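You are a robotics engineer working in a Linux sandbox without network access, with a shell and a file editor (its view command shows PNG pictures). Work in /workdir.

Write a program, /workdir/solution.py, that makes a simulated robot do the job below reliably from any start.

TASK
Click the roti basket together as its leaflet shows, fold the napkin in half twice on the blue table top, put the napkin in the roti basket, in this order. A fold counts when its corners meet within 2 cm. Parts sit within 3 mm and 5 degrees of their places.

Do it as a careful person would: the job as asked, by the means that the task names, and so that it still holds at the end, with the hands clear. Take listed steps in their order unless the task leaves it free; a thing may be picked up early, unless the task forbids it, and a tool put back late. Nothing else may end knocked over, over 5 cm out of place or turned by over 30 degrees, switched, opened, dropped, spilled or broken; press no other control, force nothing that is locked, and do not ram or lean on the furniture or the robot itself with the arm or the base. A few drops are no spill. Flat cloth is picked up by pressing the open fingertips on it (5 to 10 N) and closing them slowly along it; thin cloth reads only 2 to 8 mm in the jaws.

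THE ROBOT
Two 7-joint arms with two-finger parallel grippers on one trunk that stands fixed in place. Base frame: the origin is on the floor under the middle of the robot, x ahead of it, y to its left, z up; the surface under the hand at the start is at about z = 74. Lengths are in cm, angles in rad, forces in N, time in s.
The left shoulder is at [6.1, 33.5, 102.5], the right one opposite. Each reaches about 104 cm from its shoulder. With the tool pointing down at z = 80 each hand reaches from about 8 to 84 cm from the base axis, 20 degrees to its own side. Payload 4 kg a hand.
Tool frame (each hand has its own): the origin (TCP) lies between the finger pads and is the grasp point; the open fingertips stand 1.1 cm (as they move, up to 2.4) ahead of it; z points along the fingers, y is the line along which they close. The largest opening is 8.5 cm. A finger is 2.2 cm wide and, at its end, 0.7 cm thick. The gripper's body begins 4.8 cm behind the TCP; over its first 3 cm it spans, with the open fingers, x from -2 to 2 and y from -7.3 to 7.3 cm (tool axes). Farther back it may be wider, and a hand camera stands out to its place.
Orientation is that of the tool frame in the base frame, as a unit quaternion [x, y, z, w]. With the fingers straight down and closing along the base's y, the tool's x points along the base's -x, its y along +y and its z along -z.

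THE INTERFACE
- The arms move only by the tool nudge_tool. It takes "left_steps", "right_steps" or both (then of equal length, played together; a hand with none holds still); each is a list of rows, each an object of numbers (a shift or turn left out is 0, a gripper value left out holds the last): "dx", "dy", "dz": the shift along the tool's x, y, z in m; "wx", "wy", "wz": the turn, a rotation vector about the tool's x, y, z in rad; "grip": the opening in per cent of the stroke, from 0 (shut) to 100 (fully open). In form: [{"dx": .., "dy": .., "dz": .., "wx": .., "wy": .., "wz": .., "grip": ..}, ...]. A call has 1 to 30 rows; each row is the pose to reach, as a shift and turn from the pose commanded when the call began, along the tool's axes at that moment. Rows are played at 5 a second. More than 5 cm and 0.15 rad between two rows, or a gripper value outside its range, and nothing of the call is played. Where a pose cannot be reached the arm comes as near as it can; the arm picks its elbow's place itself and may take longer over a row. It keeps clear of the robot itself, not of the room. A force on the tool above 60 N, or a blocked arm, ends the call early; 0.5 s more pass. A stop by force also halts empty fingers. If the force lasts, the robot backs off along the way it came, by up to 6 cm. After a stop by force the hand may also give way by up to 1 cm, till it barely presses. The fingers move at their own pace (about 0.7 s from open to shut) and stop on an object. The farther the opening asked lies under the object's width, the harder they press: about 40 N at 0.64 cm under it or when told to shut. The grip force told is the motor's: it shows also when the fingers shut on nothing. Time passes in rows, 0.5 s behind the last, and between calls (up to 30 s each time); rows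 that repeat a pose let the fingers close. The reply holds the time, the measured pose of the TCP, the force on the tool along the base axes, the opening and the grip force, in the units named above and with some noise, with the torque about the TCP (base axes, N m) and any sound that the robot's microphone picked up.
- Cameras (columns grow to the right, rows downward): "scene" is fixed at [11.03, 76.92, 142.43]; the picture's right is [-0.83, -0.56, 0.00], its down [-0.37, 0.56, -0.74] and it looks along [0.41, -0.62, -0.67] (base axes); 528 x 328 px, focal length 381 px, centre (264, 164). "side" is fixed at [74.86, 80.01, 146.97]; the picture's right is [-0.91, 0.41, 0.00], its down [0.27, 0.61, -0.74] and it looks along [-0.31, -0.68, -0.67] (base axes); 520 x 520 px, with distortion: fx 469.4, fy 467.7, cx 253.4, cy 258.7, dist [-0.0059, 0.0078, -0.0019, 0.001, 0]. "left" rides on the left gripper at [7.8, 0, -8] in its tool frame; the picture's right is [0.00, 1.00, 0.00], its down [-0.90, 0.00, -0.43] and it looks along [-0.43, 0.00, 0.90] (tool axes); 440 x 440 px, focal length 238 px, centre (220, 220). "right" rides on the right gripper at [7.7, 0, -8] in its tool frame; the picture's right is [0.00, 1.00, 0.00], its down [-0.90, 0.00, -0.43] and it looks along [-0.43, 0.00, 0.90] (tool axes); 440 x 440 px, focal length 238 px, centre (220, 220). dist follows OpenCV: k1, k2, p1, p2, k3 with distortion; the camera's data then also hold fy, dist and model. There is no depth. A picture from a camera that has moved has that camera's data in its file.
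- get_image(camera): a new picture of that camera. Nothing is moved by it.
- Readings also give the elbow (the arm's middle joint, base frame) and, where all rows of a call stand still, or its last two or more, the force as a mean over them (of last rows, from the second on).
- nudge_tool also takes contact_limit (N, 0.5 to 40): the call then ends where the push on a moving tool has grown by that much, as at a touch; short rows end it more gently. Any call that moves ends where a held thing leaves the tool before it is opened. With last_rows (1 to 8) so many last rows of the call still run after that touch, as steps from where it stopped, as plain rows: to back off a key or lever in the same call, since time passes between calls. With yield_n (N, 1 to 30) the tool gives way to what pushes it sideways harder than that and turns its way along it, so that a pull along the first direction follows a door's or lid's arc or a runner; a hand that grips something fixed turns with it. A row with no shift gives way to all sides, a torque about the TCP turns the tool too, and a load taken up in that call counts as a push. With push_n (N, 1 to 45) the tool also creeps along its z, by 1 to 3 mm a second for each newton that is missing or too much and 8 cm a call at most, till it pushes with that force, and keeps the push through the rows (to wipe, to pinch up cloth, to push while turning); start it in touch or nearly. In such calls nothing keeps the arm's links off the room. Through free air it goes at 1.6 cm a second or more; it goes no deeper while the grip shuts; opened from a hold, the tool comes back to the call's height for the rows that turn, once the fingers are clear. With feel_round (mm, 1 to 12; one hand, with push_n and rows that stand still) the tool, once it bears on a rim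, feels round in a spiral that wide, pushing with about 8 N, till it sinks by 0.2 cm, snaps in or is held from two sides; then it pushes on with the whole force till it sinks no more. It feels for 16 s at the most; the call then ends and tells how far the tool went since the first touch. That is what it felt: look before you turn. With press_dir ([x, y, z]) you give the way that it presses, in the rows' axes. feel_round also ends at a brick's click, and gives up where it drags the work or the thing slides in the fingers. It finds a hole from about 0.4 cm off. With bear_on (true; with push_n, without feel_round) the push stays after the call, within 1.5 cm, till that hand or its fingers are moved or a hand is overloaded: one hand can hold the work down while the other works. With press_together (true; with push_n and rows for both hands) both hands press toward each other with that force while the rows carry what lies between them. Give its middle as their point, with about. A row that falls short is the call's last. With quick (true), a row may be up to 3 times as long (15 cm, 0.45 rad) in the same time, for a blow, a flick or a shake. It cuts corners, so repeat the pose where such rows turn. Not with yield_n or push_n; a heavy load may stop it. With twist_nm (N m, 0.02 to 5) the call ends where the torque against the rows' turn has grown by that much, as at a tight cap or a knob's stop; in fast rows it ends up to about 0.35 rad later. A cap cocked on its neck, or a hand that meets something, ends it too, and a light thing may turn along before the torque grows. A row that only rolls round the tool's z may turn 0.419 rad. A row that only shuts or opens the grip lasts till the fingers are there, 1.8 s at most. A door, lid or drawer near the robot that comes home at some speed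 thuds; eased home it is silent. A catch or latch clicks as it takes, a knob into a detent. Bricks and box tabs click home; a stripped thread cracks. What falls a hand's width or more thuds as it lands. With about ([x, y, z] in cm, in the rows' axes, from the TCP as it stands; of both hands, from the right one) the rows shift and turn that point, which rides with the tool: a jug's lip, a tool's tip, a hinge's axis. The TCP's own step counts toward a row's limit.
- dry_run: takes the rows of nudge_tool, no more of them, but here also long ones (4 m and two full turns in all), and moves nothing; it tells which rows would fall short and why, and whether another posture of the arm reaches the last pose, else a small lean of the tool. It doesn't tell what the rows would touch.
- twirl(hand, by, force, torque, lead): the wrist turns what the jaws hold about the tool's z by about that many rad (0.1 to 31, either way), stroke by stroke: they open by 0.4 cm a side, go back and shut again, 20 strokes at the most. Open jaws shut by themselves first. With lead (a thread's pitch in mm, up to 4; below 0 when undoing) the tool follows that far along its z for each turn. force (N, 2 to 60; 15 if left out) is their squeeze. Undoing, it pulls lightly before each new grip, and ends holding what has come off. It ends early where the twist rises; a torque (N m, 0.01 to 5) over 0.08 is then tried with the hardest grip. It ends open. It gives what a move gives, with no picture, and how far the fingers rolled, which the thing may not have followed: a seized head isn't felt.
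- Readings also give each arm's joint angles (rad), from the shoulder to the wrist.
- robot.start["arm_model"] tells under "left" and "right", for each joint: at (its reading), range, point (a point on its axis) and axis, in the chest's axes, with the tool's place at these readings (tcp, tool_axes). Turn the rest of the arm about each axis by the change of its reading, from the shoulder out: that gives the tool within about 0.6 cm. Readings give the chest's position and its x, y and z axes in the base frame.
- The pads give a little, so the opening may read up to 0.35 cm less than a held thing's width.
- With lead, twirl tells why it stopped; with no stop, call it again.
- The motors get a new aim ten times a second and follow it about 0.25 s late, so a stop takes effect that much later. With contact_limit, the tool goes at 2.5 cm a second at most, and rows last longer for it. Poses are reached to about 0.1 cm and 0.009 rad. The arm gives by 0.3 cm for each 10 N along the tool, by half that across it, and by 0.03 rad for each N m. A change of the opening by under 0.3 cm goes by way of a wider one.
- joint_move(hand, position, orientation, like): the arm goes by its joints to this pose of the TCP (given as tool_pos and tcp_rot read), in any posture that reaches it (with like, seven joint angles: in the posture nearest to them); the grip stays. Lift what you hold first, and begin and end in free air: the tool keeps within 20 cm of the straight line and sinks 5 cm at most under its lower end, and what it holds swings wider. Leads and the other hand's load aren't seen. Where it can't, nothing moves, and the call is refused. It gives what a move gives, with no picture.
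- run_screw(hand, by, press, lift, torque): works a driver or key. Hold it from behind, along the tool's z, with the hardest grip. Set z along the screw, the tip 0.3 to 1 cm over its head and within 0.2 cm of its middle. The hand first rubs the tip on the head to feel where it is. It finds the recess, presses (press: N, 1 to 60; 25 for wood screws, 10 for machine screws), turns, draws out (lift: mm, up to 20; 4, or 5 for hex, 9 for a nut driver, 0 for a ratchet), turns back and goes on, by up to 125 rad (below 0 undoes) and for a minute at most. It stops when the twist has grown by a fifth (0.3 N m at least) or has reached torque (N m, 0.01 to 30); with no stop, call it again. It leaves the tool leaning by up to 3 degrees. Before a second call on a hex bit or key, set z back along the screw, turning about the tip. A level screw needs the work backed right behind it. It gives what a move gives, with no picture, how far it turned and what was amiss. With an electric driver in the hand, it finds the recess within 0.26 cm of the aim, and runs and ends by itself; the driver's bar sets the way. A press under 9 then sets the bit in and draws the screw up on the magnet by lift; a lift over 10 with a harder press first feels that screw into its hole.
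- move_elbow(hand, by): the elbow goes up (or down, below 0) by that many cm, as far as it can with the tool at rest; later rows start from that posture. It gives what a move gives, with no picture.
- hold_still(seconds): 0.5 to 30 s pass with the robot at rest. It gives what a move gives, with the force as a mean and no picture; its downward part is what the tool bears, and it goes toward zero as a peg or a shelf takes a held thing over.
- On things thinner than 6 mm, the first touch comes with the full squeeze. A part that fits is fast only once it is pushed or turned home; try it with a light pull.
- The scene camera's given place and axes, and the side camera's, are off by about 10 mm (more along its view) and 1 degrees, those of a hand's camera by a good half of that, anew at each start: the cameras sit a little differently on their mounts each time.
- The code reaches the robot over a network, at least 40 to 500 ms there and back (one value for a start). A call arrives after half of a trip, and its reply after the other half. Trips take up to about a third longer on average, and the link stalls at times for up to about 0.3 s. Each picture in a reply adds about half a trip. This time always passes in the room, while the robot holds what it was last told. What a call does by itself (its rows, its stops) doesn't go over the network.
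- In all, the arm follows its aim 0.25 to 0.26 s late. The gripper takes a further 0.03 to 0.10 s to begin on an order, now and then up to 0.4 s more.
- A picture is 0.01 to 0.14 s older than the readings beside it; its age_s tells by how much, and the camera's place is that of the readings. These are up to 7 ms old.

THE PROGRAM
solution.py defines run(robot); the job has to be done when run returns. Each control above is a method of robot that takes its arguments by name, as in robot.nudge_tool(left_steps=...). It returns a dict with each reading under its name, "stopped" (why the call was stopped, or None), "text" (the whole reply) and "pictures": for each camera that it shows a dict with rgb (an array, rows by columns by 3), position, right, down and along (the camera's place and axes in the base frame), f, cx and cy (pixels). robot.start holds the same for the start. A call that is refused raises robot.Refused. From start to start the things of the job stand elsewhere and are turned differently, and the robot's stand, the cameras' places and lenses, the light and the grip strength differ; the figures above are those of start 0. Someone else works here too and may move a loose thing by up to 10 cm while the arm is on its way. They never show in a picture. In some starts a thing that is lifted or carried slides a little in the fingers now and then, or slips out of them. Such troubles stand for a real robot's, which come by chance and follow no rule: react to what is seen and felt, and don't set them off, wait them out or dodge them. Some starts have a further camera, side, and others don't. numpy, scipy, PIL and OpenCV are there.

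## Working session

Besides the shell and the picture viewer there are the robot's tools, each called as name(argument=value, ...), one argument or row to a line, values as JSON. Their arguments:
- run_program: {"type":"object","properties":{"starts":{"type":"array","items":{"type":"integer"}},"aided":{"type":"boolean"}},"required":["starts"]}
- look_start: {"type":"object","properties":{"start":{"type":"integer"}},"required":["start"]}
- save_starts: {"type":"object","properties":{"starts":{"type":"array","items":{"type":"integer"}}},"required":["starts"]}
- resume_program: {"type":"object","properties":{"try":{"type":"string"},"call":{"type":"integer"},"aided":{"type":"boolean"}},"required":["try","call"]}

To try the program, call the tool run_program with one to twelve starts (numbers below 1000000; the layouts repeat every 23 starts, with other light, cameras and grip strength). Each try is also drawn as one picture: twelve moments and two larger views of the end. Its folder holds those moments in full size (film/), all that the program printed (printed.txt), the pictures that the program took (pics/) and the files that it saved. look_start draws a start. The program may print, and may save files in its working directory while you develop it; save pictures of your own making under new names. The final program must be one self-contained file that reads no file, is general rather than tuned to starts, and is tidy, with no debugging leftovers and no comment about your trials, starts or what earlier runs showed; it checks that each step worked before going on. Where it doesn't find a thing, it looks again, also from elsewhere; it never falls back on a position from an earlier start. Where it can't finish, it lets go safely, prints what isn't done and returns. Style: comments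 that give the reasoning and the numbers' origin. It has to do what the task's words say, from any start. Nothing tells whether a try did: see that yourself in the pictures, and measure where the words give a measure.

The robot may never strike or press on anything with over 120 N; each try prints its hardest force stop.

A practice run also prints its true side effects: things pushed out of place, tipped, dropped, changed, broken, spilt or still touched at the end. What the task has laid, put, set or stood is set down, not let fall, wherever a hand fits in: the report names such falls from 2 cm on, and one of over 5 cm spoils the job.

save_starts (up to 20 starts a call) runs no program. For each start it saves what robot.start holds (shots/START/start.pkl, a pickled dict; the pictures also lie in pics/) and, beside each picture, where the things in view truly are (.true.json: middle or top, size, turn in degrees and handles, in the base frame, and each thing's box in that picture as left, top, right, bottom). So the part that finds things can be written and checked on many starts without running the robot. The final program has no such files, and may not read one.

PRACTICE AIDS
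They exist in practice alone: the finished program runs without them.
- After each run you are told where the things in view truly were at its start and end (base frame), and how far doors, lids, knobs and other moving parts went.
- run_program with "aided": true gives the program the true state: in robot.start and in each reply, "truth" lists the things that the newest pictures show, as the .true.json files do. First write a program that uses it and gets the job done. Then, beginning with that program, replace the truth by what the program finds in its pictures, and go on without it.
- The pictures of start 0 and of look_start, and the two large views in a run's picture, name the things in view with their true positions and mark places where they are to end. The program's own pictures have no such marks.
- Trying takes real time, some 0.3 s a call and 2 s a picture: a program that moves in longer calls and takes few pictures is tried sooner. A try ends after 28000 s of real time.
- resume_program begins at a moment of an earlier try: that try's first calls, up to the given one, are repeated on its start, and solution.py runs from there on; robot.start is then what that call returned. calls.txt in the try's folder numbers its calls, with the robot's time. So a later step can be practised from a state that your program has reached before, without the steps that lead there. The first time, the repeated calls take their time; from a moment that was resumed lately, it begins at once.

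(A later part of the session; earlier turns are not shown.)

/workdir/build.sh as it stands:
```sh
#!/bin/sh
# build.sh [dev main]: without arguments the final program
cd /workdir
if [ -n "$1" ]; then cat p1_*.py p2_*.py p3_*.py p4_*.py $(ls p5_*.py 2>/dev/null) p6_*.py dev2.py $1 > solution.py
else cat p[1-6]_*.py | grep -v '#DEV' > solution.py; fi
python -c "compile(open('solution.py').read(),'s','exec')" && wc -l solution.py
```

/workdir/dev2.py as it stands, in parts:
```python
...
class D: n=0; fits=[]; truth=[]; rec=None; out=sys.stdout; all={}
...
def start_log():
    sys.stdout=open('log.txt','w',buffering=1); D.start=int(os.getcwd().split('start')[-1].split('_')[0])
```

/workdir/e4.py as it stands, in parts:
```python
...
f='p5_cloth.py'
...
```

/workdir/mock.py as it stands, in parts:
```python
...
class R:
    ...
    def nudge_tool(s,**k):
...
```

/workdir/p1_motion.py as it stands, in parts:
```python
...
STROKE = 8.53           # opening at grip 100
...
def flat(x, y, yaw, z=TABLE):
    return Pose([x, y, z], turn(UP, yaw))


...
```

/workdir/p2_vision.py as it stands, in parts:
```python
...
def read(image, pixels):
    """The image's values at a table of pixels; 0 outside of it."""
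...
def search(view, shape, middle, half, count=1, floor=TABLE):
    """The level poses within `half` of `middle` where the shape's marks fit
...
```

```bash
cd /workdir; for s in 0 2 4 5 7 8; do echo "== $s"; grep "^PIN\|ST flat" runs/058_start$s/log.txt | cut -c1-150; done
```

```text
== 0
PIN 0 size 30.4 30.4 | L 1.2 0.8 R 1.0 1.1 | L 1.8 1.9 R 2.1 1.4 top 75.6 op [0.15, 0.15] | L -0.9 1.2 R -0.5 0.8 top 74.4 t 147 148 
PIN 1 size 30.1 30.1 | L 1.0 0.9 R 1.0 0.9 | L 1.6 2.0 R 1.8 1.3 top 75.6 op [0.17, 0.19] | L -0.6 0.7 R -0.3 0.3 top 74.5 t 185 228 
PIN 2 size 30.0 30.1 | L 1.1 0.8 R 0.9 0.9 | L 1.4 2.1 R 1.7 1.6 top 75.6 op [0.16, 0.15] | L -0.2 0.4 R -0.3 0.3 top 74.5 t 233 419 
PIN 3 size 29.8 30.1 | L 1.0 0.6 R 1.0 0.8 | L 1.1 2.2 R 1.6 1.6 top 75.6 op [0.14, 0.2] | L 0.4 -0.3 R 0.0 -0.0 top 74.6 t 290 619 
PIN 4 size 29.7 30.1 | L 1.0 0.8 R 1.0 0.8 | L 1.6 1.7 R 1.8 1.4 top 75.6 op [0.18, 0.16] | L 0.0 -0.3 R -0.6 0.6 top 74.5 t 328 724 
PIN 5 size 30.0 30.1 | L 1.2 0.9 R 1.0 0.9 | L 1.7 1.9 R 1.6 1.7 top 75.6 op [0.14, 0.15] | L -0.7 0.7 R -0.5 0.5 top 74.5 t 371 867 
PIN 6 size 30.0 30.1 | L 1.0 0.9 R 1.0 0.9 | L 1.8 1.7 R 1.6 1.3 top 75.6 op [0.12, 0.16] | L -0.5 0.5 R -0.8 0.8 top 74.5 t 418 964 
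PIN 7 size 30.0 30.1 | L 1.0 0.9 R 0.9 0.9 | L 1.7 1.9 R 1.7 1.6 top 75.6 op [0.17, 0.17] | L 0.6 -0.5 R -1.0 1.1 top 74.5 t 480 1087 
PIN 8 size 29.9 30.0 | L 1.1 0.8 R 0.9 1.1 | L 1.8 1.8 R 1.3 1.3 top 75.6 op [0.16, 0.17] | L -0.9 0.9 R 0.1 -0.2 top 74.7 t 532 1207 
PIN 9 size 29.9 30.1 | L 0.9 1.0 R 1.1 0.8 | L 1.3 1.9 R 1.8 1.3 top 75.6 op [0.16, 0.17] | L 0.1 -0.3 R -0.2 0.2 top 74.5 t 584 1352 
PIN 10 size 30.1 30.1 | L 1.1 0.8 R 1.1 0.8 | L 1.6 2.0 R 1.8 1.3 top 75.6 op [0.16, 0.18] | L -0.2 0.3 R -0.6 0.6 top 74.5 t 631 1480 
PIN 11 size 30.0 30.1 | L 1.1 0.8 R 1.0 0.9 | L 1.6 1.6 R 1.8 1.3 top 75.6 op [0.16, 0.17] | L 0.0 0.0 R 0.3 -0.2 top 74.6 t 688 1652 
PIN 12 size 30.0 30.0 | L 1.0 0.8 R 1.0 0.9 | L 1.9 1.4 R 1.5 1.2 top 75.6 op [0.17, 0.16] | L 0.3 -0.1 R -0.0 -0.1 top 74.6 t 741 1776 
PIN 13 size 29.8 30.1 | L 1.0 0.9 R 0.9 0.9 | L 1.6 1.8 R 1.5 1.8 top 75.6 op [0.17, 0.17] | L -0.0 -0.2 R -0.2 0.2 top 74.6 t 797 1881 
ST flat   max 1.0 t [-0.4  0.4  0.5] r [-0.4 -0.2 -0.7] z [0.1 0.4 0.3 0.2] top 76.4 op 8.53 dir 48 mid [46.2  5.8]
== 2
PIN 0 size 30.3 30.3 | L 1.1 0.9 R 1.0 0.9 | L 2.4 0.9 R 1.6 2.0 top 76.2 op [0.21, 0.21] | L -0.1 0.3 R 0.2 0.1 top 75.2 t 106 96 
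PIN 1 size 30.1 30.0 | L 1.3 0.8 R 0.9 0.8 | L 2.4 1.5 R 1.6 1.4 top 76.3 op [0.2, 0.2] | L 1.2 1.2 R 0.0 -0.2 top 75.7 t 131 162 
PIN 2 size 27.6 30.1 | L 1.1 -0.6 R 1.1 0.8 | L 1.2 -0.1 R 1.9 1.7 top 76.4 op [0.18, 0.22] | L 0.0 -0.5 R -0.2 0.2 top 75.7 t 154 228 
PIN 3 size 28.2 30.1 | L 1.2 -0.4 R 1.0 0.9 | L 1.5 0.2 R 1.9 1.6 top 76.3 op [0.24, 0.22] | L -0.2 -0.1 R -0.3 0.3 top 75.5 t 182 350 
PIN 4 size 28.6 30.2 | L 1.1 -0.2 R 1.0 0.9 | L 1.6 0.5 R 1.7 1.7 top 76.2 op [0.2, 0.2] | L 0.4 0.4 R -0.1 -0.0 top 75.7 t 215 498 
PIN 5 size 27.8 30.3 | L 1.1 -0.4 R 1.0 0.8 | L 1.3 0.0 R 2.7 1.6 top 76.3 op [0.22, 0.2] | L -0.4 -0.2 R 0.6 -0.0 top 75.5 t 245 618 
PIN 6 size 28.3 29.6 | L 1.1 -0.4 R 1.0 0.8 | L 1.7 0.3 R 1.7 1.3 top 76.3 op [0.21, 0.2] | L 0.1 0.1 R -0.4 0.1 top 75.5 t 274 727 
PIN 7 size 28.1 29.9 | L 1.1 -0.5 R 1.1 0.8 | L 1.3 0.4 R 2.5 1.4 top 76.3 op [0.2, 0.18] | L -0.2 0.1 R 0.2 -0.1 top 75.6 t 302 846 
PIN 8 size 28.2 29.9 | L 1.6 -0.1 R 1.0 0.8 | L 2.5 1.1 R 2.0 1.3 top 76.8 op [0.35, 0.2] | L -0.1 -1.1 R 0.8 0.4 top 75.3 t 332 938 
PIN 9 size 29.5 28.7 | L 1.1 0.6 R 0.9 0.3 | L 2.0 1.1 R 0.9 1.2 top 76.2 op [0.18, 0.21] | L 1.5 1.0 R -1.1 -0.2 top 76.9 t 364 1026 
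PIN 10 size 27.6 29.7 | L 1.0 -0.3 R 1.0 0.9 | L 1.0 0.1 R 1.8 1.5 top 76.3 op [0.2, 0.18] | L -0.7 0.0 R -0.0 -0.2 top 75.5 t 390 1097 
PIN 11 size 28.2 29.9 | L 1.1 -0.2 R 1.0 0.8 | L 1.5 0.3 R 3.1 1.7 top 76.3 op [0.22, 0.2] | L -0.2 0.2 R 2.2 0.7 top 75.6 t 421 1190 
PIN 12 size 28.2 27.0 | L 1.1 -0.3 R -0.5 1.0 | L 1.6 0.3 R -0.7 1.5 top 76.3 op [0.21, 0.42] | L -0.3 0.1 R -1.0 0.3 top 75.6 t 449 1287 
PIN 13 size 28.5 27.7 | L 1.2 -0.2 R -0.2 0.6 | L 1.6 0.5 R 0.2 1.4 top 76.3 op [0.19, 0.86] | L 0.1 0.2 R 0.2 0.8 top 75.8 t 479 1389 
== 4
PIN 0 size 30.3 30.4 | L 1.1 0.8 R 1.1 0.9 | L 1.7 2.0 R 1.8 1.4 top 75.6 op [0.15, 0.16] | L -0.8 1.2 R -0.3 0.6 top 74.6 t 128 137 
PIN 1 size 29.9 30.1 | L 0.8 0.9 R 0.9 0.9 | L 1.2 2.0 R 1.4 1.5 top 75.6 op [0.11, 0.17] | L -0.8 0.8 R -0.7 0.7 top 74.5 t 176 241 STOP
PIN 2 size 29.9 30.1 | L 0.9 0.9 R 1.1 0.8 | L 1.3 1.9 R 1.7 1.4 top 75.5 op [0.17, 0.15] | L 0.8 -0.7 R 0.3 -0.1 top 74.7 t 222 424 
PIN 3 size 29.8 29.9 | L 1.1 0.9 R 1.0 0.5 | L 1.9 1.7 R 1.2 1.6 top 75.6 op [0.16, 0.14] | L -0.7 0.7 R -0.1 0.1 top 74.7 t 268 592 
PIN 4 size 29.8 29.9 | L 1.0 0.7 R 1.1 0.7 | L 1.4 2.1 R 1.3 1.3 top 75.6 op [0.14, 0.15] | L 0.3 -0.4 R -0.8 0.7 top 74.6 t 316 745 
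PIN 5 size 29.9 30.0 | L 0.9 0.9 R 1.1 0.8 | L 1.6 1.7 R 1.4 1.3 top 75.6 op [0.18, 0.19] | L 1.1 -1.1 R -0.6 0.3 top 74.6 t 358 888 STOP
PIN 6 size 29.9 30.3 | L 1.1 0.9 R 1.1 0.9 | L 1.9 1.6 R 1.5 1.7 top 75.6 op [0.18, 0.18] | L 0.8 -0.7 R -0.4 0.7 top 74.5 t 414 1003 
PIN 7 size 29.9 30.1 | L 1.0 0.8 R 1.0 1.0 | L 1.7 1.7 R 1.5 1.5 top 75.6 op [0.15, 0.13] | L -0.2 -0.0 R 0.3 0.0 top 74.7 t 452 1084 
PIN 8 size 30.1 29.8 | L 1.0 0.8 R 0.9 0.7 | L 1.6 2.0 R 1.3 1.2 top 75.6 op [0.19, 0.17] | L -1.0 1.3 R -0.7 0.4 top 74.6 t 499 1212 
PIN 9 size 29.7 30.0 | L 0.9 0.9 R 0.9 0.8 | L 1.7 1.6 R 1.3 1.7 top 75.6 op [0.17, 0.15] | L -0.7 0.4 R 0.2 0.4 top 75.0 t 545 1351 
PIN 10 size 30.0 29.4 | L 1.0 0.9 R 1.0 0.6 | L 1.9 1.6 R 1.2 1.0 top 75.5 op [0.17, 0.16] | L -0.7 1.1 R -0.6 -0.1 top 74.8 t 588 1477 
PIN 11 size 29.6 30.1 | L 0.8 0.9 R 1.0 0.8 | L 1.5 1.6 R 1.6 1.7 top 75.6 op [0.16, 0.17] | L -0.8 0.7 R -0.5 0.4 top 74.6 t 631 1609 
PIN 12 size 29.7 30.2 | L 0.8 0.9 R 1.0 0.9 | L 1.8 1.5 R 1.3 1.7 top 75.6 op [0.15, 0.14] | L -0.2 -0.1 R 0.0 0.3 top 74.6 t 682 1766 
PIN 13 size 30.0 29.9 | L 0.9 0.8 R 1.1 0.7 | L 1.5 1.8 R 1.6 1.5 top 75.6 op [0.14, 0.15] | L -1.0 1.4 R -0.3 0.1 top 74.8 t 723 1848 
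ST flat   max 0.8 t [-0.1  0.6  0.5] r [-0.3 -0.  -0.7] z [0.9 1.1 1.2 1. ] top 76.2 op 8.45 dir 50 mid [39.7  4.7]
== 5
PIN 0 size 30.4 30.4 | L 1.2 0.9 R 1.0 1.0 | L 1.4 2.3 R 1.7 1.8 top 75.6 op [0.2, 0.21] | L -1.2 1.7 R -0.7 1.0 top 74.6 t 128 126 
PIN 1 size 29.9 30.1 | L 1.0 1.0 R 1.0 0.9 | L 1.9 1.6 R 1.5 1.7 top 75.6 op [0.22, 0.21] | L -0.1 -0.1 R 0.2 -0.0 top 74.6 t 162 207 
PIN 2 size 30.1 29.9 | L 1.0 1.0 R 0.9 0.8 | L 1.7 1.8 R 1.6 1.3 top 75.6 op [0.18, 0.18] | L -0.3 0.3 R -0.4 0.3 top 74.6 t 204 368 
PIN 3 size 30.1 30.0 | L 1.2 0.7 R 1.1 0.9 | L 1.3 2.0 R 1.7 1.6 top 75.5 op [0.2, 0.19] | L 0.0 0.1 R -0.4 0.3 top 74.5 t 242 514 
PIN 4 size 30.0 30.1 | L 1.0 0.8 R 0.9 1.0 | L 1.3 2.0 R 1.5 1.4 top 75.6 op [0.2, 0.2] | L -1.1 1.4 R -0.6 0.5 top 74.6 t 290 674 STOP
PIN 5 size 29.8 30.2 | L 0.8 0.8 R 0.9 1.0 | L 1.4 1.5 R 1.5 1.6 top 75.6 op [0.18, 0.19] | L -0.1 -0.3 R -0.8 0.9 top 74.5 t 337 841 
PIN 6 size 30.1 30.1 | L 0.9 1.0 R 0.9 1.0 | L 1.8 1.8 R 1.4 1.8 top 75.6 op [0.23, 0.2] | L 0.3 -0.3 R -0.9 1.0 top 74.5 t 375 937 
PIN 7 size 30.1 30.0 | L 1.1 0.9 R 1.0 0.8 | L 1.7 1.8 R 1.3 1.8 top 75.5 op [0.2, 0.19] | L 0.1 0.1 R -0.3 0.2 top 74.6 t 407 1015 
PIN 8 size 29.9 30.1 | L 1.0 0.9 R 1.0 0.9 | L 1.4 1.7 R 1.3 1.6 top 75.6 op [0.21, 0.2] | L -0.8 0.8 R -0.3 0.3 top 74.5 t 451 1100 STOP
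PIN 9 size 29.9 30.1 | L 0.9 0.9 R 1.0 0.9 | L 1.1 2.1 R 1.5 1.3 top 75.6 op [0.21, 0.21] | L -0.2 0.3 R -0.3 0.3 top 74.6 t 498 1220 
PIN 10 size 29.8 30.1 | L 0.9 0.9 R 1.0 0.9 | L 1.6 1.7 R 1.3 1.6 top 75.6 op [0.19, 0.17] | L -0.2 -0.1 R -0.7 0.9 top 74.5 t 541 1362 
PIN 11 size 30.1 29.9 | L 1.1 0.8 R 0.9 1.0 | L 1.6 2.0 R 1.6 1.2 top 75.6 op [0.19, 0.2] | L 0.1 0.1 R 0.4 -0.3 top 74.7 t 583 1488 
PIN 12 size 29.9 29.8 | L 0.9 1.1 R 1.0 0.8 | L 1.2 1.9 R 1.9 1.1 top 75.6 op [0.19, 0.17] | L -0.8 0.6 R 0.7 -0.1 top 74.9 t 626 1626 
PIN 13 size 30.1 29.2 | L 1.1 1.0 R 1.0 0.5 | L 1.6 1.7 R 1.4 1.2 top 75.6 op [0.22, 0.23] | L -0.6 0.8 R -0.5 -0.2 top 74.7 t 669 1757 
ST flat   max 1.7 t [-1.2 -0.3  0.4] r [-0.3  0.1 -0.8] z [0.1 0.4 0.2 0.2] top 76.2 op 8.5 dir 47 mid [41.5 15.6]
== 7
PIN 0 size 30.3 30.3 | L 1.1 0.7 R 1.0 0.8 | L 2.0 2.0 R 1.6 1.4 top 75.6 op [0.2, 0.19] | L -0.0 0.5 R -0.7 1.0 top 74.5 t 125 120 
PIN 1 size 29.9 30.1 | L 0.9 0.7 R 0.8 0.9 | L 1.4 1.8 R 1.6 1.6 top 75.7 op [0.19, 0.2] | L 0.1 -0.1 R -0.8 0.7 top 74.5 t 158 211 
PIN 2 size 30.0 30.2 | L 1.0 0.7 R 1.0 0.9 | L 1.5 1.8 R 1.6 1.6 top 75.6 op [0.2, 0.21] | L -0.2 0.2 R 0.2 0.0 top 74.5 t 196 364 
PIN 3 size 29.9 30.0 | L 1.0 0.7 R 0.9 0.7 | L 1.6 1.7 R 1.8 1.5 top 75.6 op [0.24, 0.23] | L 0.1 -0.1 R -0.1 -0.0 top 74.5 t 230 481 
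PIN 4 size 29.9 30.1 | L 1.0 0.7 R 1.2 0.8 | L 1.5 1.9 R 1.3 1.5 top 75.6 op [0.21, 0.2] | L -1.1 1.3 R -0.3 0.2 top 74.6 t 276 640 
PIN 5 size 29.8 30.2 | L 0.8 0.8 R 1.2 0.9 | L 1.1 2.0 R 1.5 1.4 top 75.6 op [0.21, 0.22] | L -0.7 0.7 R 0.2 -0.1 top 74.7 t 319 783 
PIN 6 size 29.7 30.0 | L 0.9 0.9 R 1.1 0.6 | L 1.4 1.6 R 1.2 1.7 top 75.6 op [0.21, 0.21] | L 0.3 -0.4 R -0.1 0.2 top 74.6 t 362 883 
PIN 7 size 29.9 29.9 | L 0.8 0.8 R 1.0 0.8 | L 1.7 1.8 R 1.3 1.4 top 75.6 op [0.21, 0.21] | L -0.6 0.7 R -0.4 0.1 top 74.6 t 407 986 
PIN 8 size 29.7 30.2 | L 1.0 1.0 R 1.1 0.8 | L 1.3 1.9 R 1.8 1.3 top 75.6 op [0.21, 0.19] | L 0.5 -0.5 R -0.0 -0.1 top 74.6 t 446 1063 
PIN 9 size 29.8 30.3 | L 0.9 0.9 R 1.1 0.8 | L 1.4 1.7 R 1.8 1.7 top 75.6 op [0.2, 0.21] | L -0.4 0.3 R 0.2 0.1 top 74.6 t 488 1169 
PIN 10 size 29.8 30.0 | L 0.9 0.8 R 1.0 0.7 | L 1.6 1.8 R 1.6 1.6 top 75.6 op [0.2, 0.17] | L -1.1 1.0 R -0.3 0.0 top 74.6 t 530 1277 
PIN 11 size 29.9 30.3 | L 1.0 0.8 R 1.1 0.8 | L 1.5 1.9 R 1.8 1.3 top 75.6 op [0.17, 0.22] | L 0.3 -0.4 R -0.5 0.7 top 74.5 t 577 1398 
PIN 12 size 30.0 30.1 | L 0.9 0.9 R 0.9 0.9 | L 1.4 2.0 R 1.8 1.5 top 75.6 op [0.21, 0.17] | L -0.1 0.1 R 0.4 -0.2 top 74.6 t 623 1523 
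PIN 13 size 30.0 29.9 | L 1.0 0.6 R 1.1 0.7 | L 1.7 2.0 R 1.5 1.1 top 75.6 op [0.2, 0.2] | L -0.2 0.4 R -0.5 0.3 top 74.6 t 671 1675 
ST flat   max 1.7 t [-1.2 -0.4  0.4] r [-0.3  0.1 -0.7] z [0.1 0.4 0.2 0.2] top 76.2 op 8.48 dir 47 mid [45.9  4.2]
== 8
PIN 0 size 30.3 30.3 | L 1.0 1.1 R 1.0 0.9 | L 1.7 3.8 R 1.6 1.8 top 75.5 op [0.15, 0.15] | L 0.1 1.8 R 0.0 0.2 top 75.7 t 121 102 
PIN 1 size 28.5 30.1 | L 1.0 -0.4 R 1.0 1.1 | L 2.0 0.1 R 1.1 2.0 top 75.6 op [0.2, 0.23] | L 0.4 -1.0 R -0.8 0.9 top 74.8 t 144 150 
PIN 2 size 29.1 30.1 | L 1.1 0.4 R 1.1 0.9 | L 3.6 4.2 R 1.2 1.5 top 76.1 op [0.2, 0.15] | L 3.2 2.0 R -0.3 1.2 top 76.4 t 192 311 
PIN 3 size 24.0 29.3 | L 0.4 -0.8 R -0.0 1.0 | L 2.9 2.5 R 0.9 1.5 top 76.6 op [0.22, 0.2] | L 2.7 -0.1 R -0.1 0.6 top 76.2 t 220 420 
PIN 4 size 21.5 28.9 | L 0.0 -0.6 R -0.0 1.1 | L -0.1 -0.4 R 0.5 1.3 top 75.7 op [0.2, 0.18] | L 0.0 -1.5 R 0.2 0.2 top 75.7 t 262 571 
PIN 5 size 23.1 28.6 | L -0.2 -0.6 R -0.1 1.1 | L -0.4 1.5 R 0.3 1.1 top 75.6 op [0.19, 0.18] | L -0.5 -0.3 R -0.0 -0.5 top 75.6 t 314 728 
PIN 6 size 23.9 29.1 | L 0.0 -0.2 R 0.1 0.8 | L 0.2 2.1 R 0.8 1.2 top 76.3 op [0.22, 0.16] | L 0.2 0.0 R 0.2 0.1 top 75.6 t 342 830 
PIN 7 size 23.6 28.7 | L -0.1 -0.4 R 0.3 0.9 | L -0.3 -0.6 R 0.7 1.3 top 75.5 op [0.18, 0.18] | L -0.4 -1.2 R 0.4 -0.3 top 75.7 t 375 906 
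PIN 8 size 25.2 28.6 | L 0.0 -0.2 R 0.0 0.8 | L -0.2 0.1 R 0.6 1.4 top 75.6 op [0.19, 0.15] | L -0.2 -0.9 R 0.4 -0.1 top 75.5 t 398 957 
PIN 9 size 26.4 28.4 | L -0.1 0.1 R 0.5 0.8 | L 0.1 -0.2 R 1.1 3.2 top 75.7 op [0.19, 0.25] | L 0.0 -1.7 R 0.9 -0.1 top 75.6 t 436 1041 
PIN 10 size 28.0 27.5 | L 0.1 0.3 R 0.0 0.7 | L 0.7 1.1 R -0.0 1.2 top 75.7 op [0.2, 0.16] | L 0.7 0.7 R -0.1 -0.2 top 75.6 t 470 1113 
PIN 11 size 26.6 27.8 | L -0.0 0.1 R -0.0 0.9 | L -0.0 0.4 R -0.1 2.2 top 75.7 op [0.21, 0.19] | L -0.1 -0.8 R -0.2 1.6 top 75.5 t 508 1212 
PIN 12 size 27.6 26.4 | L -0.1 0.4 R -0.0 0.8 | L 0.3 0.7 R -0.3 1.7 top 76.0 op [0.21, 0.2] | L 0.3 0.3 R -0.6 1.0 top 75.9 t 545 1314 
PIN 13 size 27.0 26.1 | L -0.0 0.5 R -0.0 0.9 | L -0.1 1.0 R -0.0 1.3 top 75.8 op [0.19, 0.19] | L -0.1 0.4 R -0.2 -0.3 top 75.8 t 576 1398 
```

```bash
cd /workdir; for s in 11 12 14 15 16 19; do echo "== $s"; grep "^PIN" runs/058_start$s/log.txt | awk '{ if ($2==0 || $15+$16>4.1 || $18+$19>4.1 || $4<29.3 || $5<29.3) print }' | cut -c1-135; grep "ST flat" runs/058_start$s/log.txt | cut -c1-70; done; python - <<'E'
import cv2,glob,numpy as np
def g(s,t): return cv2.resize(cv2.imread(glob.glob(f'runs/058_start{s}/*_{t}.png')[0]),(400,400))
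rows=[[g(8,'pre0_l'),g(8,'post0_l'),g(8,'pre1_l'),g(8,'post2_l')],[g(0,'pre0_l'),g(0,'post0_l'),g(0,'post0_r'),g(0,'pre1_l')],[g(2,'post5_r'),g(2,'post7_r'),g(2,'post11_r'),g(2,'post1_l')]]
cv2.imwrite('v.png',np.vstack([np.hstack(r) for r in rows]))
E
```

```text
== 11
PIN 0 size 30.4 30.3 | L 1.1 1.0 R 1.0 0.8 | L 1.7 2.0 R 1.9 1.6 top 75.6 op [0.18, 0.22] | L -0.3 0.9 R 0.2 0.2 top 74.7 t 128 103 
ST flat   max 2.5 t [-2.4 -1.6  0.1] r [-0.3 -0.  -0.7] z [0.9 1.1 1.1
== 12
PIN 0 size 30.3 30.4 | L 0.9 0.8 R 1.0 0.9 | L 2.1 1.9 R 1.6 1.6 top 75.6 op [0.21, 0.18] | L -0.5 1.3 R -0.8 1.1 top 74.8 t 121 122 
ST flat   max 1.8 t [-1.4 -0.6  0.3] r [-0.2  0.1 -0.7] z [0.1 0.4 0.2
== 14
PIN 0 size 30.4 30.4 | L 1.3 0.8 R 1.1 1.2 | L 2.0 1.9 R 1.8 2.1 top 76.0 op [0.14, 0.21] | L -0.4 0.8 R -0.8 1.2 top 74.5 t 108 87 
PIN 2 size 30.1 29.2 | L 1.0 0.8 R 1.0 0.5 | L 1.5 1.9 R 1.7 0.9 top 75.6 op [0.16, 0.16] | L -0.5 0.8 R 0.2 -0.8 top 74.7 t 205 391 
PIN 4 size 30.2 28.9 | L 0.9 0.9 R 1.0 0.6 | L 1.5 1.9 R 0.6 1.5 top 75.7 op [0.16, 0.16] | L -0.6 0.8 R -1.6 0.7 top 74.6 t 291 688 
PIN 7 size 30.1 28.8 | L 1.1 0.8 R 0.9 0.4 | L 1.5 1.7 R 1.3 1.9 top 75.5 op [0.2, 0.19] | L -0.1 -0.1 R -1.2 0.2 top 74.7 t 409 993 
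ST flat   max 1.2 t [-0.7  0.4  0.4] r [-0.2  0.1 -0.6] z [0.1 0.4 0.3
== 15
PIN 0 size 30.4 30.4 | L 1.2 0.8 R 1.1 0.9 | L 1.5 2.1 R 1.9 1.6 top 75.6 op [0.22, 0.21] | L 0.0 0.5 R 0.1 0.2 top 74.5 t 110 85 
PIN 10 size 30.0 29.1 | L 1.0 0.8 R 0.9 0.6 | L 0.9 2.2 R 1.2 1.2 top 75.6 op [0.21, 0.23] | L 0.1 -0.2 R -1.3 0.5 top 74.5 t 533 1247 
ST flat   max 1.2 t [-0.6  0.5  0.4] r [-0.5 -0.2 -0.8] z [0.1 0.4 0.3
== 16
PIN 0 size 30.4 30.3 | L 1.0 0.7 R 1.0 0.9 | L 1.6 2.1 R 1.5 1.5 top 75.6 op [0.2, 0.21] | L -1.0 1.5 R -0.4 0.4 top 74.6 t 123 120 
ST flat   max 1.4 t [-0.8  0.2  0.6] r [-1.  -0.8 -0.7] z [0.1 0.4 0.2
== 19
PIN 0 size 30.3 30.4 | L 1.0 0.7 R 1.0 0.9 | L 1.8 2.1 R 1.9 1.6 top 75.6 op [0.2, 0.21] | L -0.7 0.9 R -0.5 0.9 top 74.5 t 101 91 
ST flat   max 2.0 t [1.1 2.  0.7] r [-0.3  0.  -0.8] z [1.1 1.7 1.5 1.
```

View /workdir/v.png

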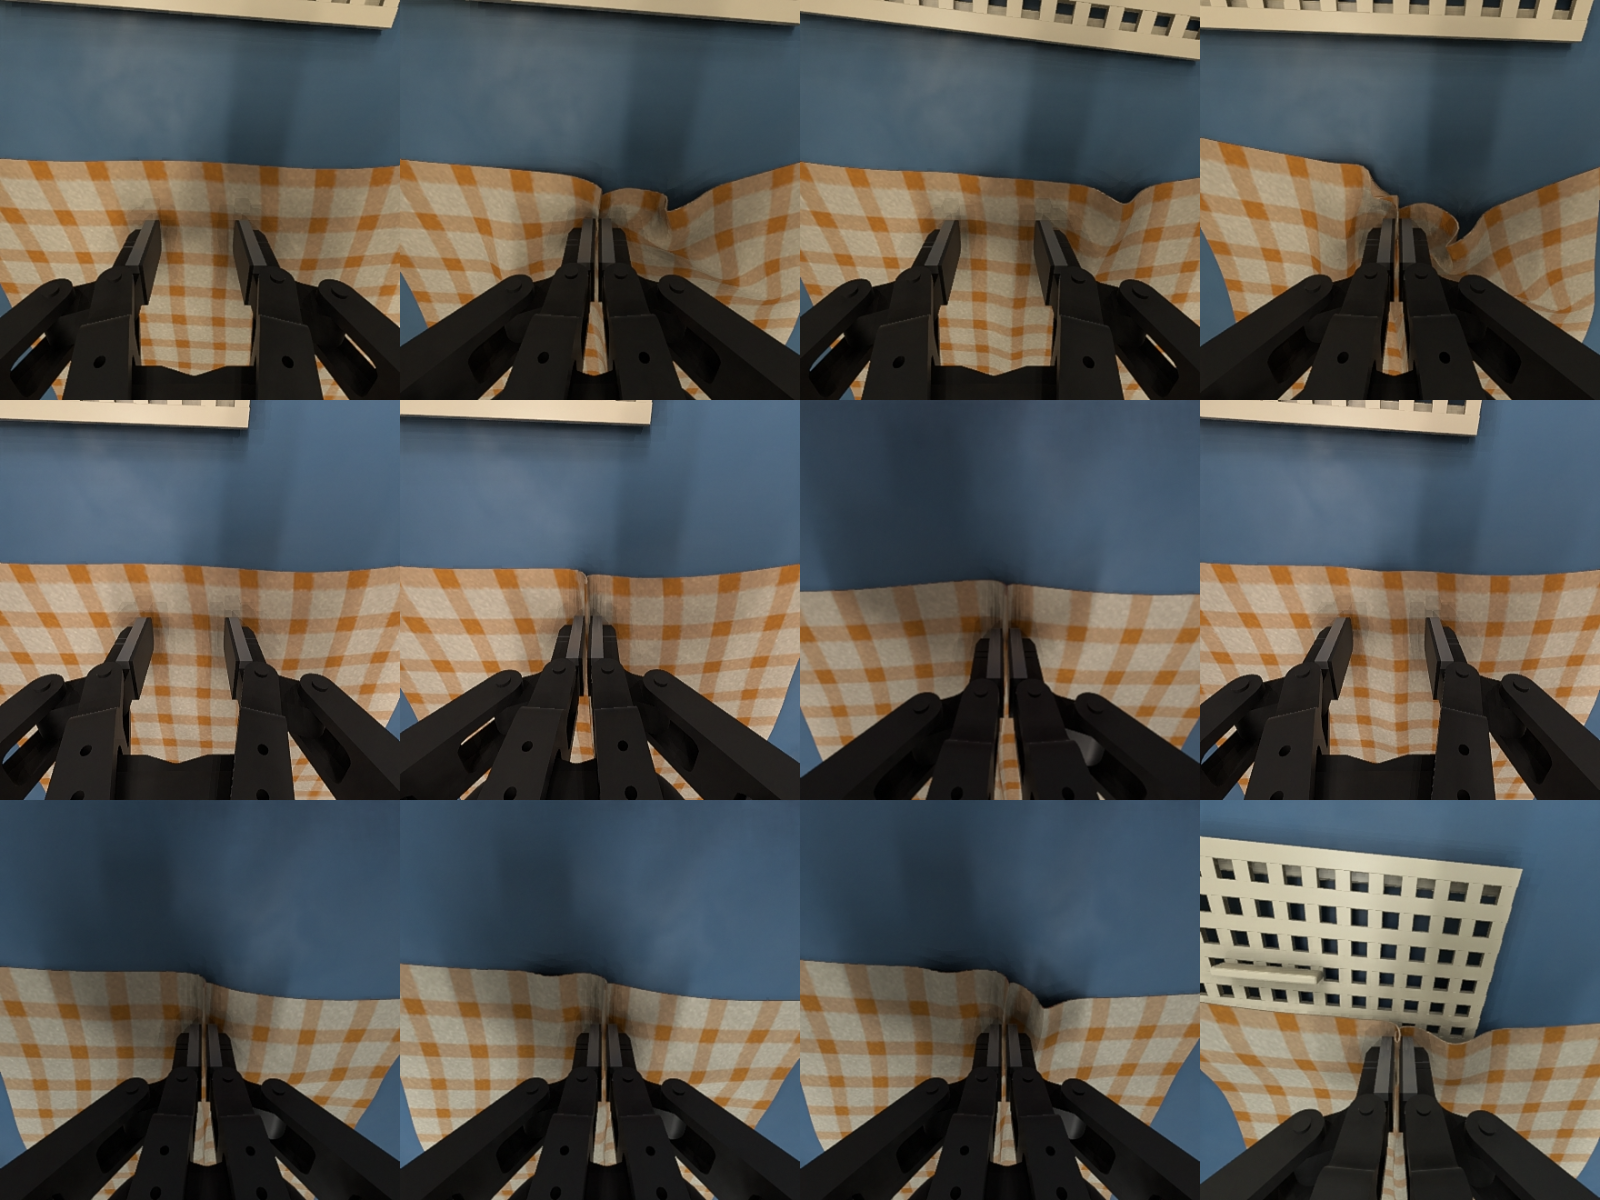

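```bash
cd /workdir; grep -n "pre0\|post0" <(ls runs/058_start8); sed -n 28,56p runs/058_start8/calls.txt; cat > l13.py <<'E'
def run(robot):
    import fcntl
    start_log()
    with open('/workdir/qq.txt','r+') as f:
        fcntl.flock(f,fcntl.LOCK_EX); L=f.read().splitlines(); f.seek(0); f.truncate(); f.write(''.join(l+'\n' for l in L[1:]))
    sys.stdout=open('/workdir/qq.log','a',buffering=1); print('VAR',L[0]); here=flat(0,0,0,0)
    def rows(ws): return [{'grip':float(100*w/STROKE)} for w in ws]
    def both(r,**k):
        rep=robot.nudge_tool(left_steps=r,right_steps=r,**k); print('   op',rep['left_opening'],rep['right_opening'],'gf',rep['left_grasp_force'],rep['right_grasp_force'],'F',rep['left_wrist_force'],rep['right_wrist_force'],'z',rep['left_tool_pos'][2],rep['right_tool_pos'][2],(rep['stopped'] or '')[:60])
    def closing(a,b,step=0.38,**k): both(rows(np.r_[np.linspace(a,b,2+int(abs(a-b)/step)),b]),**k)
    def up(cm): both([{'dz':-cm/100}])
    def shut(): both([{'grip':0.0},{}])
    def T():
        r=robot.get_image(camera='left'); D.n+=1; cv2.imwrite(f'{D.n:02d}.png',r['pictures']['left']['rgb'][...,::-1])
        t=[t for t in r['truth'] if t['name']=='napkin'][0]; c=np.array(t['own_corners']); print('  x',c[:,0],'L %.1f R %.1f'%(np.linalg.norm(c[0]-c[3]),np.linalg.norm(c[1]-c[2])),'top',t.get('top_z'))
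    exec(L[0])
E
cat l13.py > _m.py; sh build.sh _m.py; cat > qq.txt <<'E'
up(0.35); closing(2.3,0); T(); shut(); T()
up(0.35); T(); closing(2.3,1.5); T(); closing(1.5,0.8); T(); closing(0.8,0.4); T(); closing(0.4,0); T(); shut(); T()
E
```

```text
29:015_pre0_l.pkl
30:015_pre0_l.png
31:016_pre0_r.pkl
32:016_pre0_r.png
33:017_post0_l.pkl
34:017_post0_l.png
35:018_post0_r.pkl
36:018_post0_r.png
28 60.6 s get_image
29 66.2 s nudge_tool
30 69.8 s nudge_tool
31 70.3 s get_image
32 71.3 s get_image
33 74.9 s nudge_tool
34 79.1 s nudge_tool
35 80.0 s nudge_tool
36 81.4 s nudge_tool
37 81.8 s get_image
38 82.3 s get_image
39 84.7 s nudge_tool
40 87.8 s nudge_tool
41 88.0 s get_image
42 88.9 s nudge_tool
43 111.0 s nudge_tool
44 112.0 s nudge_tool
45 112.4 s get_image
46 113.0 s get_image
47 114.1 s nudge_tool
48 115.9 s nudge_tool
49 119.6 s nudge_tool
50 120.6 s nudge_tool
51 120.8 s get_image
52 122.2 s nudge_tool
53 123.5 s nudge_tool
54 123.9 s get_image
55 124.4 s get_image
56 126.8 s nudge_tool
2232 solution.py
```

```bash
cd /workdir; python - <<'E'
import glob,numpy as np
for s in (0,4,5,7,8,2):
    L=[l.split() for l in open(f'runs/058_start{s}/calls.txt') if l[0].isdigit() or l.strip()[0].isdigit()]
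    t=np.array([float(l[1]) for l in L]); n=[l[3] for l in L]; d=np.diff(t)
    print(s,[round(d[i],1) for i in range(35,len(d)-3) if n[i-1]=='get_image' and n[i:i+3]==['nudge_tool']*3 and n[i+3]=='get_image' and n[i-2]=='nudge_tool'  and n[i-3]=='nudge_tool' and n[i-4]=='get_image'])
E
head -3 runs/058_start8/calls.txt
```

```text
0 [np.float64(27.3), np.float64(8.5), np.float64(22.7), np.float64(27.3), np.float64(12.6), np.float64(14.2), np.float64(22.3), np.float64(27.3), np.float64(22.3), np.float64(22.4), np.float64(22.5), np.float64(27.1), np.float64(28.4), np.float64(27.1)]
4 [np.float64(26.8), np.float64(26.5), np.float64(22.1), np.float64(22.1), np.float64(27.1), np.float64(22.0), np.float64(27.0), np.float64(17.7), np.float64(22.2), np.float64(26.8), np.float64(22.2), np.float64(22.3), np.float64(27.0), np.float64(17.5)]
5 [np.float64(22.2), np.float64(13.1), np.float64(17.5), np.float64(17.5), np.float64(22.0), np.float64(22.1), np.float64(13.1), np.float64(7.7), np.float64(22.5), np.float64(26.9), np.float64(22.0), np.float64(17.5), np.float64(17.7), np.float64(17.7)]
7 [np.float64(26.9), np.float64(13.2), np.float64(17.8), np.float64(13.3), np.float64(26.8), np.float64(22.7), np.float64(17.6), np.float64(26.9), np.float64(17.6), np.float64(22.2), np.float64(22.1), np.float64(26.8), np.float64(26.4), np.float64(22.8)]
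8 [np.float64(22.1), np.float64(3.7), np.float64(22.2), np.float64(8.5), np.float64(22.3), np.float64(27.3), np.float64(3.9), np.float64(7.8), np.float64(3.5), np.float64(17.2), np.float64(12.9), np.float64(17.8), np.float64(12.6), np.float64(7.9)]
2 [np.float64(8.2), np.float64(3.7), np.float64(3.6), np.float64(7.9), np.float64(12.9), np.float64(3.9), np.float64(8.5), np.float64(8.0), np.float64(8.9), np.float64(8.8), np.float64(4.5), np.float64(8.6), np.float64(7.5), np.float64(8.6)]
1 8.7 s joint_move
2 16.5 s joint_move
3 16.9 s get_image
```

resume_program(
  try="058_start8",
  call=41,
  aided=true,
)

```text
start 8: the program ran to its end; ended at 112 s after 5 calls; force stops 0; side effects: roti cloth is still touched; picture: runs/059_start8/film.png
truly, at the start (base frame, cm): roti basket middle [55.3, -37.9, 76.2], turned -90.0 degrees; steam grid middle [51.8, 19.1, 74.8], turned -90.0 degrees; steam grid middle [46.5, 36.4, 74.8], turned -9.0 degrees; basket handle middle [68.0, 33.7, 77.2], turned -90.0 degrees; rim trim middle [39.8, -34.9, 74.6], turned 95.0 degrees; basket handle middle [68.0, 26.8, 77.2], turned -90.0 degrees; rim trim middle [81.1, -35.7, 74.6], turned 75.0 degrees; napkin middle [56.2, -6.4, 74.0], its own corners [[39.5, 8.2, 74.1], [41.7, -22.0, 74.1], [72.0, -20.4, 74.2], [69.8, 9.8, 74.1]], 100% lying open; blue table top top [70.0, -6.7, 74.0], turned -90.0 degrees; roti basket top [55.3, -37.9, 75.2], turned -90.0 degrees; roti basket leaflet middle [87.4, -4.2, 87.3], turned -87.0 degrees
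truly, at the end (base frame, cm): roti basket middle [55.3, -37.9, 76.2], turned -90.0 degrees; steam grid middle [51.8, 19.1, 74.8], turned -90.0 degrees; steam grid middle [46.5, 36.4, 74.8], turned -9.0 degrees; basket handle middle [68.0, 33.7, 77.2], turned -90.0 degrees; rim trim middle [39.8, -34.9, 74.6], turned 95.0 degrees; basket handle middle [68.0, 26.8, 77.2], turned -90.0 degrees; rim trim middle [81.1, -35.7, 74.6], turned 75.0 degrees; napkin middle [55.8, -6.2, 74.2], its own corners [[41.2, 8.5, 74.1], [43.3, -21.8, 74.1], [70.2, -19.9, 74.2], [66.0, 9.9, 74.1]], 89% lying open; blue table top top [70.0, -6.7, 74.0], turned -90.0 degrees; roti basket leaflet middle [87.4, -4.2, 87.3], turned -87.0 degrees
```

```bash
cd /workdir; cat qq.log; cat runs/059_start8/calls.txt | tail -7; for s in 650 661 655; do t=$(grep -m1 "NAP pinch" runs/057_start$s/log.txt | awk '{print $3}'); grep -B7 " $t s" runs/057_start$s/calls.txt | awk '{printf "%s ",$2}'; echo; done
```

```text
VAR up(0.35); closing(2.3,0); T(); shut(); T()
   op 2.19 2.17 gf 0.1 0.4 F [1.2, -0.9, 2.4] [0.3, 0.6, 1.1] z 76.51 76.53 
   op 0.16 0.16 gf 33.5 33.3 F [0.0, -0.2, 3.1] [-0.4, 0.3, -0.8] z 76.54 76.56 
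  x [41.2 43.3 70.2 66. ] L 24.8 R 27.0 top 75.5
   op 0.16 0.16 gf 34.2 33.3 F [-0.1, -0.5, 2.5] [-0.5, -0.2, 0.1] z 76.54 76.56 
  x [41.2 43.3 70.2 66. ] L 24.8 R 27.0 top 75.5
40 87.8 s nudge_tool
41 88.0 s get_image
42 88.9 s nudge_tool
43 111.0 s nudge_tool
44 111.1 s get_image
45 112.2 s nudge_tool
46 112.4 s get_image
534.8 537.0 537.6 540.2 542.7 543.6 566.1 567.3 
387.9 389.1 389.4 392.2 395.2 396.0 404.8 405.8 405.8 
358.4 359.6 360.0 362.2 365.2 366.0 374.2 375.2 375.2 
```

resume_program(
  try="058_start8",
  call=41,
  aided=true,
)

```text
start 8: the program ran to its end; ended at 113 s after 12 calls; force stops 0; side effects: roti cloth is still touched; picture: runs/060_start8/film.png
truly, at the start (base frame, cm): roti basket middle [55.3, -37.9, 76.2], turned -90.0 degrees; steam grid middle [51.8, 19.1, 74.8], turned -90.0 degrees; steam grid middle [46.5, 36.4, 74.8], turned -9.0 degrees; basket handle middle [68.0, 33.7, 77.2], turned -90.0 degrees; rim trim middle [39.8, -34.9, 74.6], turned 95.0 degrees; basket handle middle [68.0, 26.8, 77.2], turned -90.0 degrees; rim trim middle [81.1, -35.7, 74.6], turned 75.0 degrees; napkin middle [56.2, -6.4, 74.0], its own corners [[39.5, 8.2, 74.1], [41.7, -22.0, 74.1], [72.0, -20.4, 74.2], [69.8, 9.8, 74.1]], 100% lying open; blue table top top [70.0, -6.7, 74.0], turned -90.0 degrees; roti basket top [55.3, -37.9, 75.2], turned -90.0 degrees; roti basket leaflet middle [87.4, -4.2, 87.3], turned -87.0 degrees
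truly, at the end (base frame, cm): roti basket middle [55.3, -37.9, 76.2], turned -90.0 degrees; steam grid middle [51.8, 19.1, 74.8], turned -90.0 degrees; steam grid middle [46.5, 36.4, 74.8], turned -9.0 degrees; basket handle middle [68.0, 33.7, 77.2], turned -90.0 degrees; rim trim middle [39.8, -34.9, 74.6], turned 95.0 degrees; basket handle middle [68.0, 26.8, 77.2], turned -90.0 degrees; rim trim middle [81.1, -35.7, 74.6], turned 75.0 degrees; napkin middle [55.9, -6.2, 74.1], its own corners [[41.2, 8.6, 74.1], [42.9, -21.7, 74.1], [70.2, -20.2, 74.2], [67.9, 10.0, 74.1]], 92% lying open; blue table top top [70.0, -6.7, 74.0], turned -90.0 degrees; roti basket leaflet middle [87.4, -4.2, 87.3], turned -87.0 degrees
```

```bash
cd /workdir; tail -n +7 qq.log; tail -13 runs/060_start8/calls.txt | awk '{printf "%s ",$2}'; python - <<'E'
import glob,re
for run in sorted(glob.glob('runs/05[3457]_start*')):
    m=re.search(r'NAP pinch (\S+) .*d \[\s*(\S+)\s+(\S+)',open(run+'/log.txt').read()); t=[float(l.split()[1]) for l in open(run+'/calls.txt')]
    i=min(range(len(t)),key=lambda i:abs(t[i]-float(m.group(1)))); print(run[-3:],round(t[i-1]-t[i-2]),m.group(2),m.group(3),end=' | ')
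E
```

```text
VAR up(0.35); T(); closing(2.3,1.5); T(); closing(1.5,0.8); T(); closing(0.8,0.4); T(); closing(0.4,0); T(); shut(); T()
   op 2.19 2.17 gf 0.1 0.4 F [1.2, -1.0, 2.5] [0.2, 0.6, 1.0] z 76.51 76.53 
  x [40.5 42.6 71.  68.7] L 28.2 R 28.4 top 75.8
   op 1.35 1.48 gf 0.1 0.1 F [-0.2, -0.1, 2.8] [0.4, 0.2, -0.1] z 76.54 76.57 
  x [40.3 43.  70.8 68.1] L 27.9 R 27.9 top 75.5
   op 0.64 0.5 gf 0.5 0.1 F [0.4, -0.5, 2.2] [-0.8, 0.5, 0.9] z 76.53 76.58 
  x [40.8 42.7 70.4 67.9] L 27.1 R 27.8 top 75.6
   op 0.37 0.4 gf 0.1 0.1 F [-0.1, 0.8, 2.4] [0.0, -0.9, 1.4] z 76.53 76.56 
  x [41.2 42.8 70.2 67.8] L 26.6 R 27.4 top 75.6
   op 0.15 0.17 gf 33.1 34.1 F [0.1, -0.1, 2.9] [0.4, 0.0, 0.1] z 76.53 76.56 
  x [41.2 42.9 70.2 67.9] L 26.7 R 27.3 top 75.6
   op 0.15 0.17 gf 33.5 34.7 F [0.1, 0.3, 2.9] [0.1, -0.6, 0.9] z 76.53 76.56 
  x [41.2 42.9 70.2 67.9] L 26.7 R 27.3 top 75.6
88.0 88.9 89.0 100.6 100.7 107.6 107.7 109.5 109.6 111.7 111.9 113.0 113.1 504 22 26.72 27.32 | 505 8 26.72 26.72 | 506 13 26.61 26.71 | 507 18 26.7 24.6 | 508 8 26.61 27.01 | 509 3 26.71 26.81 | 510 22 26.42 27.32 | 511 19 26.9 26.9 | 512 13 26.7 26.8 | 513 8 26.55 27.25 | 514 22 26.66 27.27 | 515 22 26.81 26.71 | 553 4 26.72 26.83 | 568 14 26.76 26.75 | 576 27 26.62 27.02 | 591 17 26.62 27.02 | 599 23 26.71 26.92 | 614 22 26.73 26.83 | 620 19 26.4 27.1 | 621 8 26.9 26.91 | 622 27 26.82 26.62 | 623 18 26.61 26.91 | 624 3 26.41 26.91 | 625 28 26.62 27.32 | 626 27 26.7 27. | 627 23 26.7 25.4 | 628 22 26.55 27.24 | 629 22 26.64 27.14 | 630 23 26.41 27.01 | 631 22 26.8 27.31 | 632 27 26.87 27.17 | 633 27 26.61 27.31 | 634 18 26.51 26.81 | 635 4 26.81 26.91 | 636 22 26.82 26.82 | 637 27 26.85 27.05 | 650 22 26.71 26.61 | 651 27 26.73 27.03 | 652 14 26.43 26.73 | 653 22 26.7 26.81 | 654 22 26.7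 27.2 | 655 8 26.58 26.87 | 656 22 26.61 27.21 | 657 9 26.62 26.72 | 658 18 26.4 26.9 | 659 27 26.61 27.31 | 660 22 26.26 27.27 | 661 9 26. 26.81 | 
```

```bash
cd /workdir; : > qq.log; cat > qq.txt <<'E'
up(0.35); both([{'grip':float(100*w/STROKE),'dz':-0.00005*k} for k,w in enumerate(np.r_[np.linspace(2.3,0,8)[1:],0],1)]); T(); shut(); T()
up(0.35); both(rows([1.53,0.77,0])); T(); shut(); T()
both([{'grip':float(100*w/STROKE),'dz':-0.0004*k} for k,w in enumerate(np.r_[np.linspace(2.3,0,8)[1:],0],1)]); T(); shut(); T()
E
```

```text
(no output)
```

resume_program(
  try="058_start8",
  call=41,
  aided=true,
)

```text
start 8: the program ran to its end; ended at 112 s after 5 calls; force stops 0; side effects: roti cloth is still touched; picture: runs/061_start8/film.png
truly, at the start (base frame, cm): roti basket middle [55.3, -37.9, 76.2], turned -90.0 degrees; steam grid middle [51.8, 19.1, 74.8], turned -90.0 degrees; steam grid middle [46.5, 36.4, 74.8], turned -9.0 degrees; basket handle middle [68.0, 33.7, 77.2], turned -90.0 degrees; rim trim middle [39.8, -34.9, 74.6], turned 95.0 degrees; basket handle middle [68.0, 26.8, 77.2], turned -90.0 degrees; rim trim middle [81.1, -35.7, 74.6], turned 75.0 degrees; napkin middle [56.2, -6.4, 74.0], its own corners [[39.5, 8.2, 74.1], [41.7, -22.0, 74.1], [72.0, -20.4, 74.2], [69.8, 9.8, 74.1]], 100% lying open; blue table top top [70.0, -6.7, 74.0], turned -90.0 degrees; roti basket top [55.3, -37.9, 75.2], turned -90.0 degrees; roti basket leaflet middle [87.4, -4.2, 87.3], turned -87.0 degrees
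truly, at the end (base frame, cm): roti basket middle [55.3, -37.9, 76.2], turned -90.0 degrees; steam grid middle [51.8, 19.1, 74.8], turned -90.0 degrees; steam grid middle [46.5, 36.4, 74.8], turned -9.0 degrees; basket handle middle [68.0, 33.7, 77.2], turned -90.0 degrees; rim trim middle [39.8, -34.9, 74.6], turned 95.0 degrees; basket handle middle [68.0, 26.8, 77.2], turned -90.0 degrees; rim trim middle [81.1, -35.7, 74.6], turned 75.0 degrees; napkin middle [55.8, -6.1, 74.2], its own corners [[41.2, 8.7, 74.1], [42.9, -21.5, 74.1], [70.1, -19.9, 74.2], [66.1, 10.0, 74.1]], 92% lying open; blue table top top [70.0, -6.7, 74.0], turned -90.0 degrees; roti basket leaflet middle [87.4, -4.2, 87.3], turned -87.0 degrees
```

resume_program(
  try="058_start8",
  call=41,
  aided=true,
)

```text
start 8: the program ran to its end; ended at 102 s after 5 calls; force stops 0; side effects: roti cloth is still touched; picture: runs/062_start8/film.png
truly, at the start (base frame, cm): roti basket middle [55.3, -37.9, 76.2], turned -90.0 degrees; steam grid middle [51.8, 19.1, 74.8], turned -90.0 degrees; steam grid middle [46.5, 36.4, 74.8], turned -9.0 degrees; basket handle middle [68.0, 33.7, 77.2], turned -90.0 degrees; rim trim middle [39.8, -34.9, 74.6], turned 95.0 degrees; basket handle middle [68.0, 26.8, 77.2], turned -90.0 degrees; rim trim middle [81.1, -35.7, 74.6], turned 75.0 degrees; napkin middle [56.2, -6.4, 74.0], its own corners [[39.5, 8.2, 74.1], [41.7, -22.0, 74.1], [72.0, -20.4, 74.2], [69.8, 9.8, 74.1]], 100% lying open; blue table top top [70.0, -6.7, 74.0], turned -90.0 degrees; roti basket top [55.3, -37.9, 75.2], turned -90.0 degrees; roti basket leaflet middle [87.4, -4.2, 87.3], turned -87.0 degrees
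truly, at the end (base frame, cm): roti basket middle [55.3, -37.9, 76.2], turned -90.0 degrees; steam grid middle [51.8, 19.1, 74.8], turned -90.0 degrees; steam grid middle [46.5, 36.4, 74.8], turned -9.0 degrees; basket handle middle [68.0, 33.7, 77.2], turned -90.0 degrees; rim trim middle [39.8, -34.9, 74.6], turned 95.0 degrees; basket handle middle [68.0, 26.8, 77.2], turned -90.0 degrees; rim trim middle [81.1, -35.7, 74.6], turned 75.0 degrees; napkin middle [55.8, -6.1, 74.2], its own corners [[41.2, 8.6, 74.1], [43.0, -21.6, 74.1], [70.2, -19.9, 74.2], [66.1, 10.0, 74.1]], 91% lying open; blue table top top [70.0, -6.7, 74.0], turned -90.0 degrees; roti basket leaflet middle [87.4, -4.2, 87.3], turned -87.0 degrees
```

resume_program(
  try="058_start8",
  call=41,
  aided=true,
)

```text
start 8: the program ran to its end; ended at 103 s after 4 calls; force stops 0; side effects: roti cloth is still touched; picture: runs/063_start8/film.png
truly, at the start (base frame, cm): roti basket middle [55.3, -37.9, 76.2], turned -90.0 degrees; steam grid middle [51.8, 19.1, 74.8], turned -90.0 degrees; steam grid middle [46.5, 36.4, 74.8], turned -9.0 degrees; basket handle middle [68.0, 33.7, 77.2], turned -90.0 degrees; rim trim middle [39.8, -34.9, 74.6], turned 95.0 degrees; basket handle middle [68.0, 26.8, 77.2], turned -90.0 degrees; rim trim middle [81.1, -35.7, 74.6], turned 75.0 degrees; napkin middle [56.2, -6.4, 74.0], its own corners [[39.5, 8.2, 74.1], [41.7, -22.0, 74.1], [72.0, -20.4, 74.2], [69.8, 9.8, 74.1]], 100% lying open; blue table top top [70.0, -6.7, 74.0], turned -90.0 degrees; roti basket top [55.3, -37.9, 75.2], turned -90.0 degrees; roti basket leaflet middle [87.4, -4.2, 87.3], turned -87.0 degrees
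truly, at the end (base frame, cm): roti basket middle [55.3, -37.9, 76.2], turned -90.0 degrees; steam grid middle [51.8, 19.1, 74.8], turned -90.0 degrees; steam grid middle [46.5, 36.4, 74.8], turned -9.0 degrees; basket handle middle [68.0, 33.7, 77.2], turned -90.0 degrees; rim trim middle [39.8, -34.9, 74.6], turned 95.0 degrees; basket handle middle [68.0, 26.8, 77.2], turned -90.0 degrees; rim trim middle [81.1, -35.7, 74.6], turned 75.0 degrees; napkin middle [56.0, -6.4, 74.2], its own corners [[41.5, 8.5, 74.1], [43.2, -21.8, 74.1], [70.1, -20.5, 74.2], [67.5, 9.7, 74.1]], 90% lying open; blue table top top [70.0, -6.7, 74.0], turned -90.0 degrees; roti basket leaflet middle [87.4, -4.2, 87.3], turned -87.0 degrees
```

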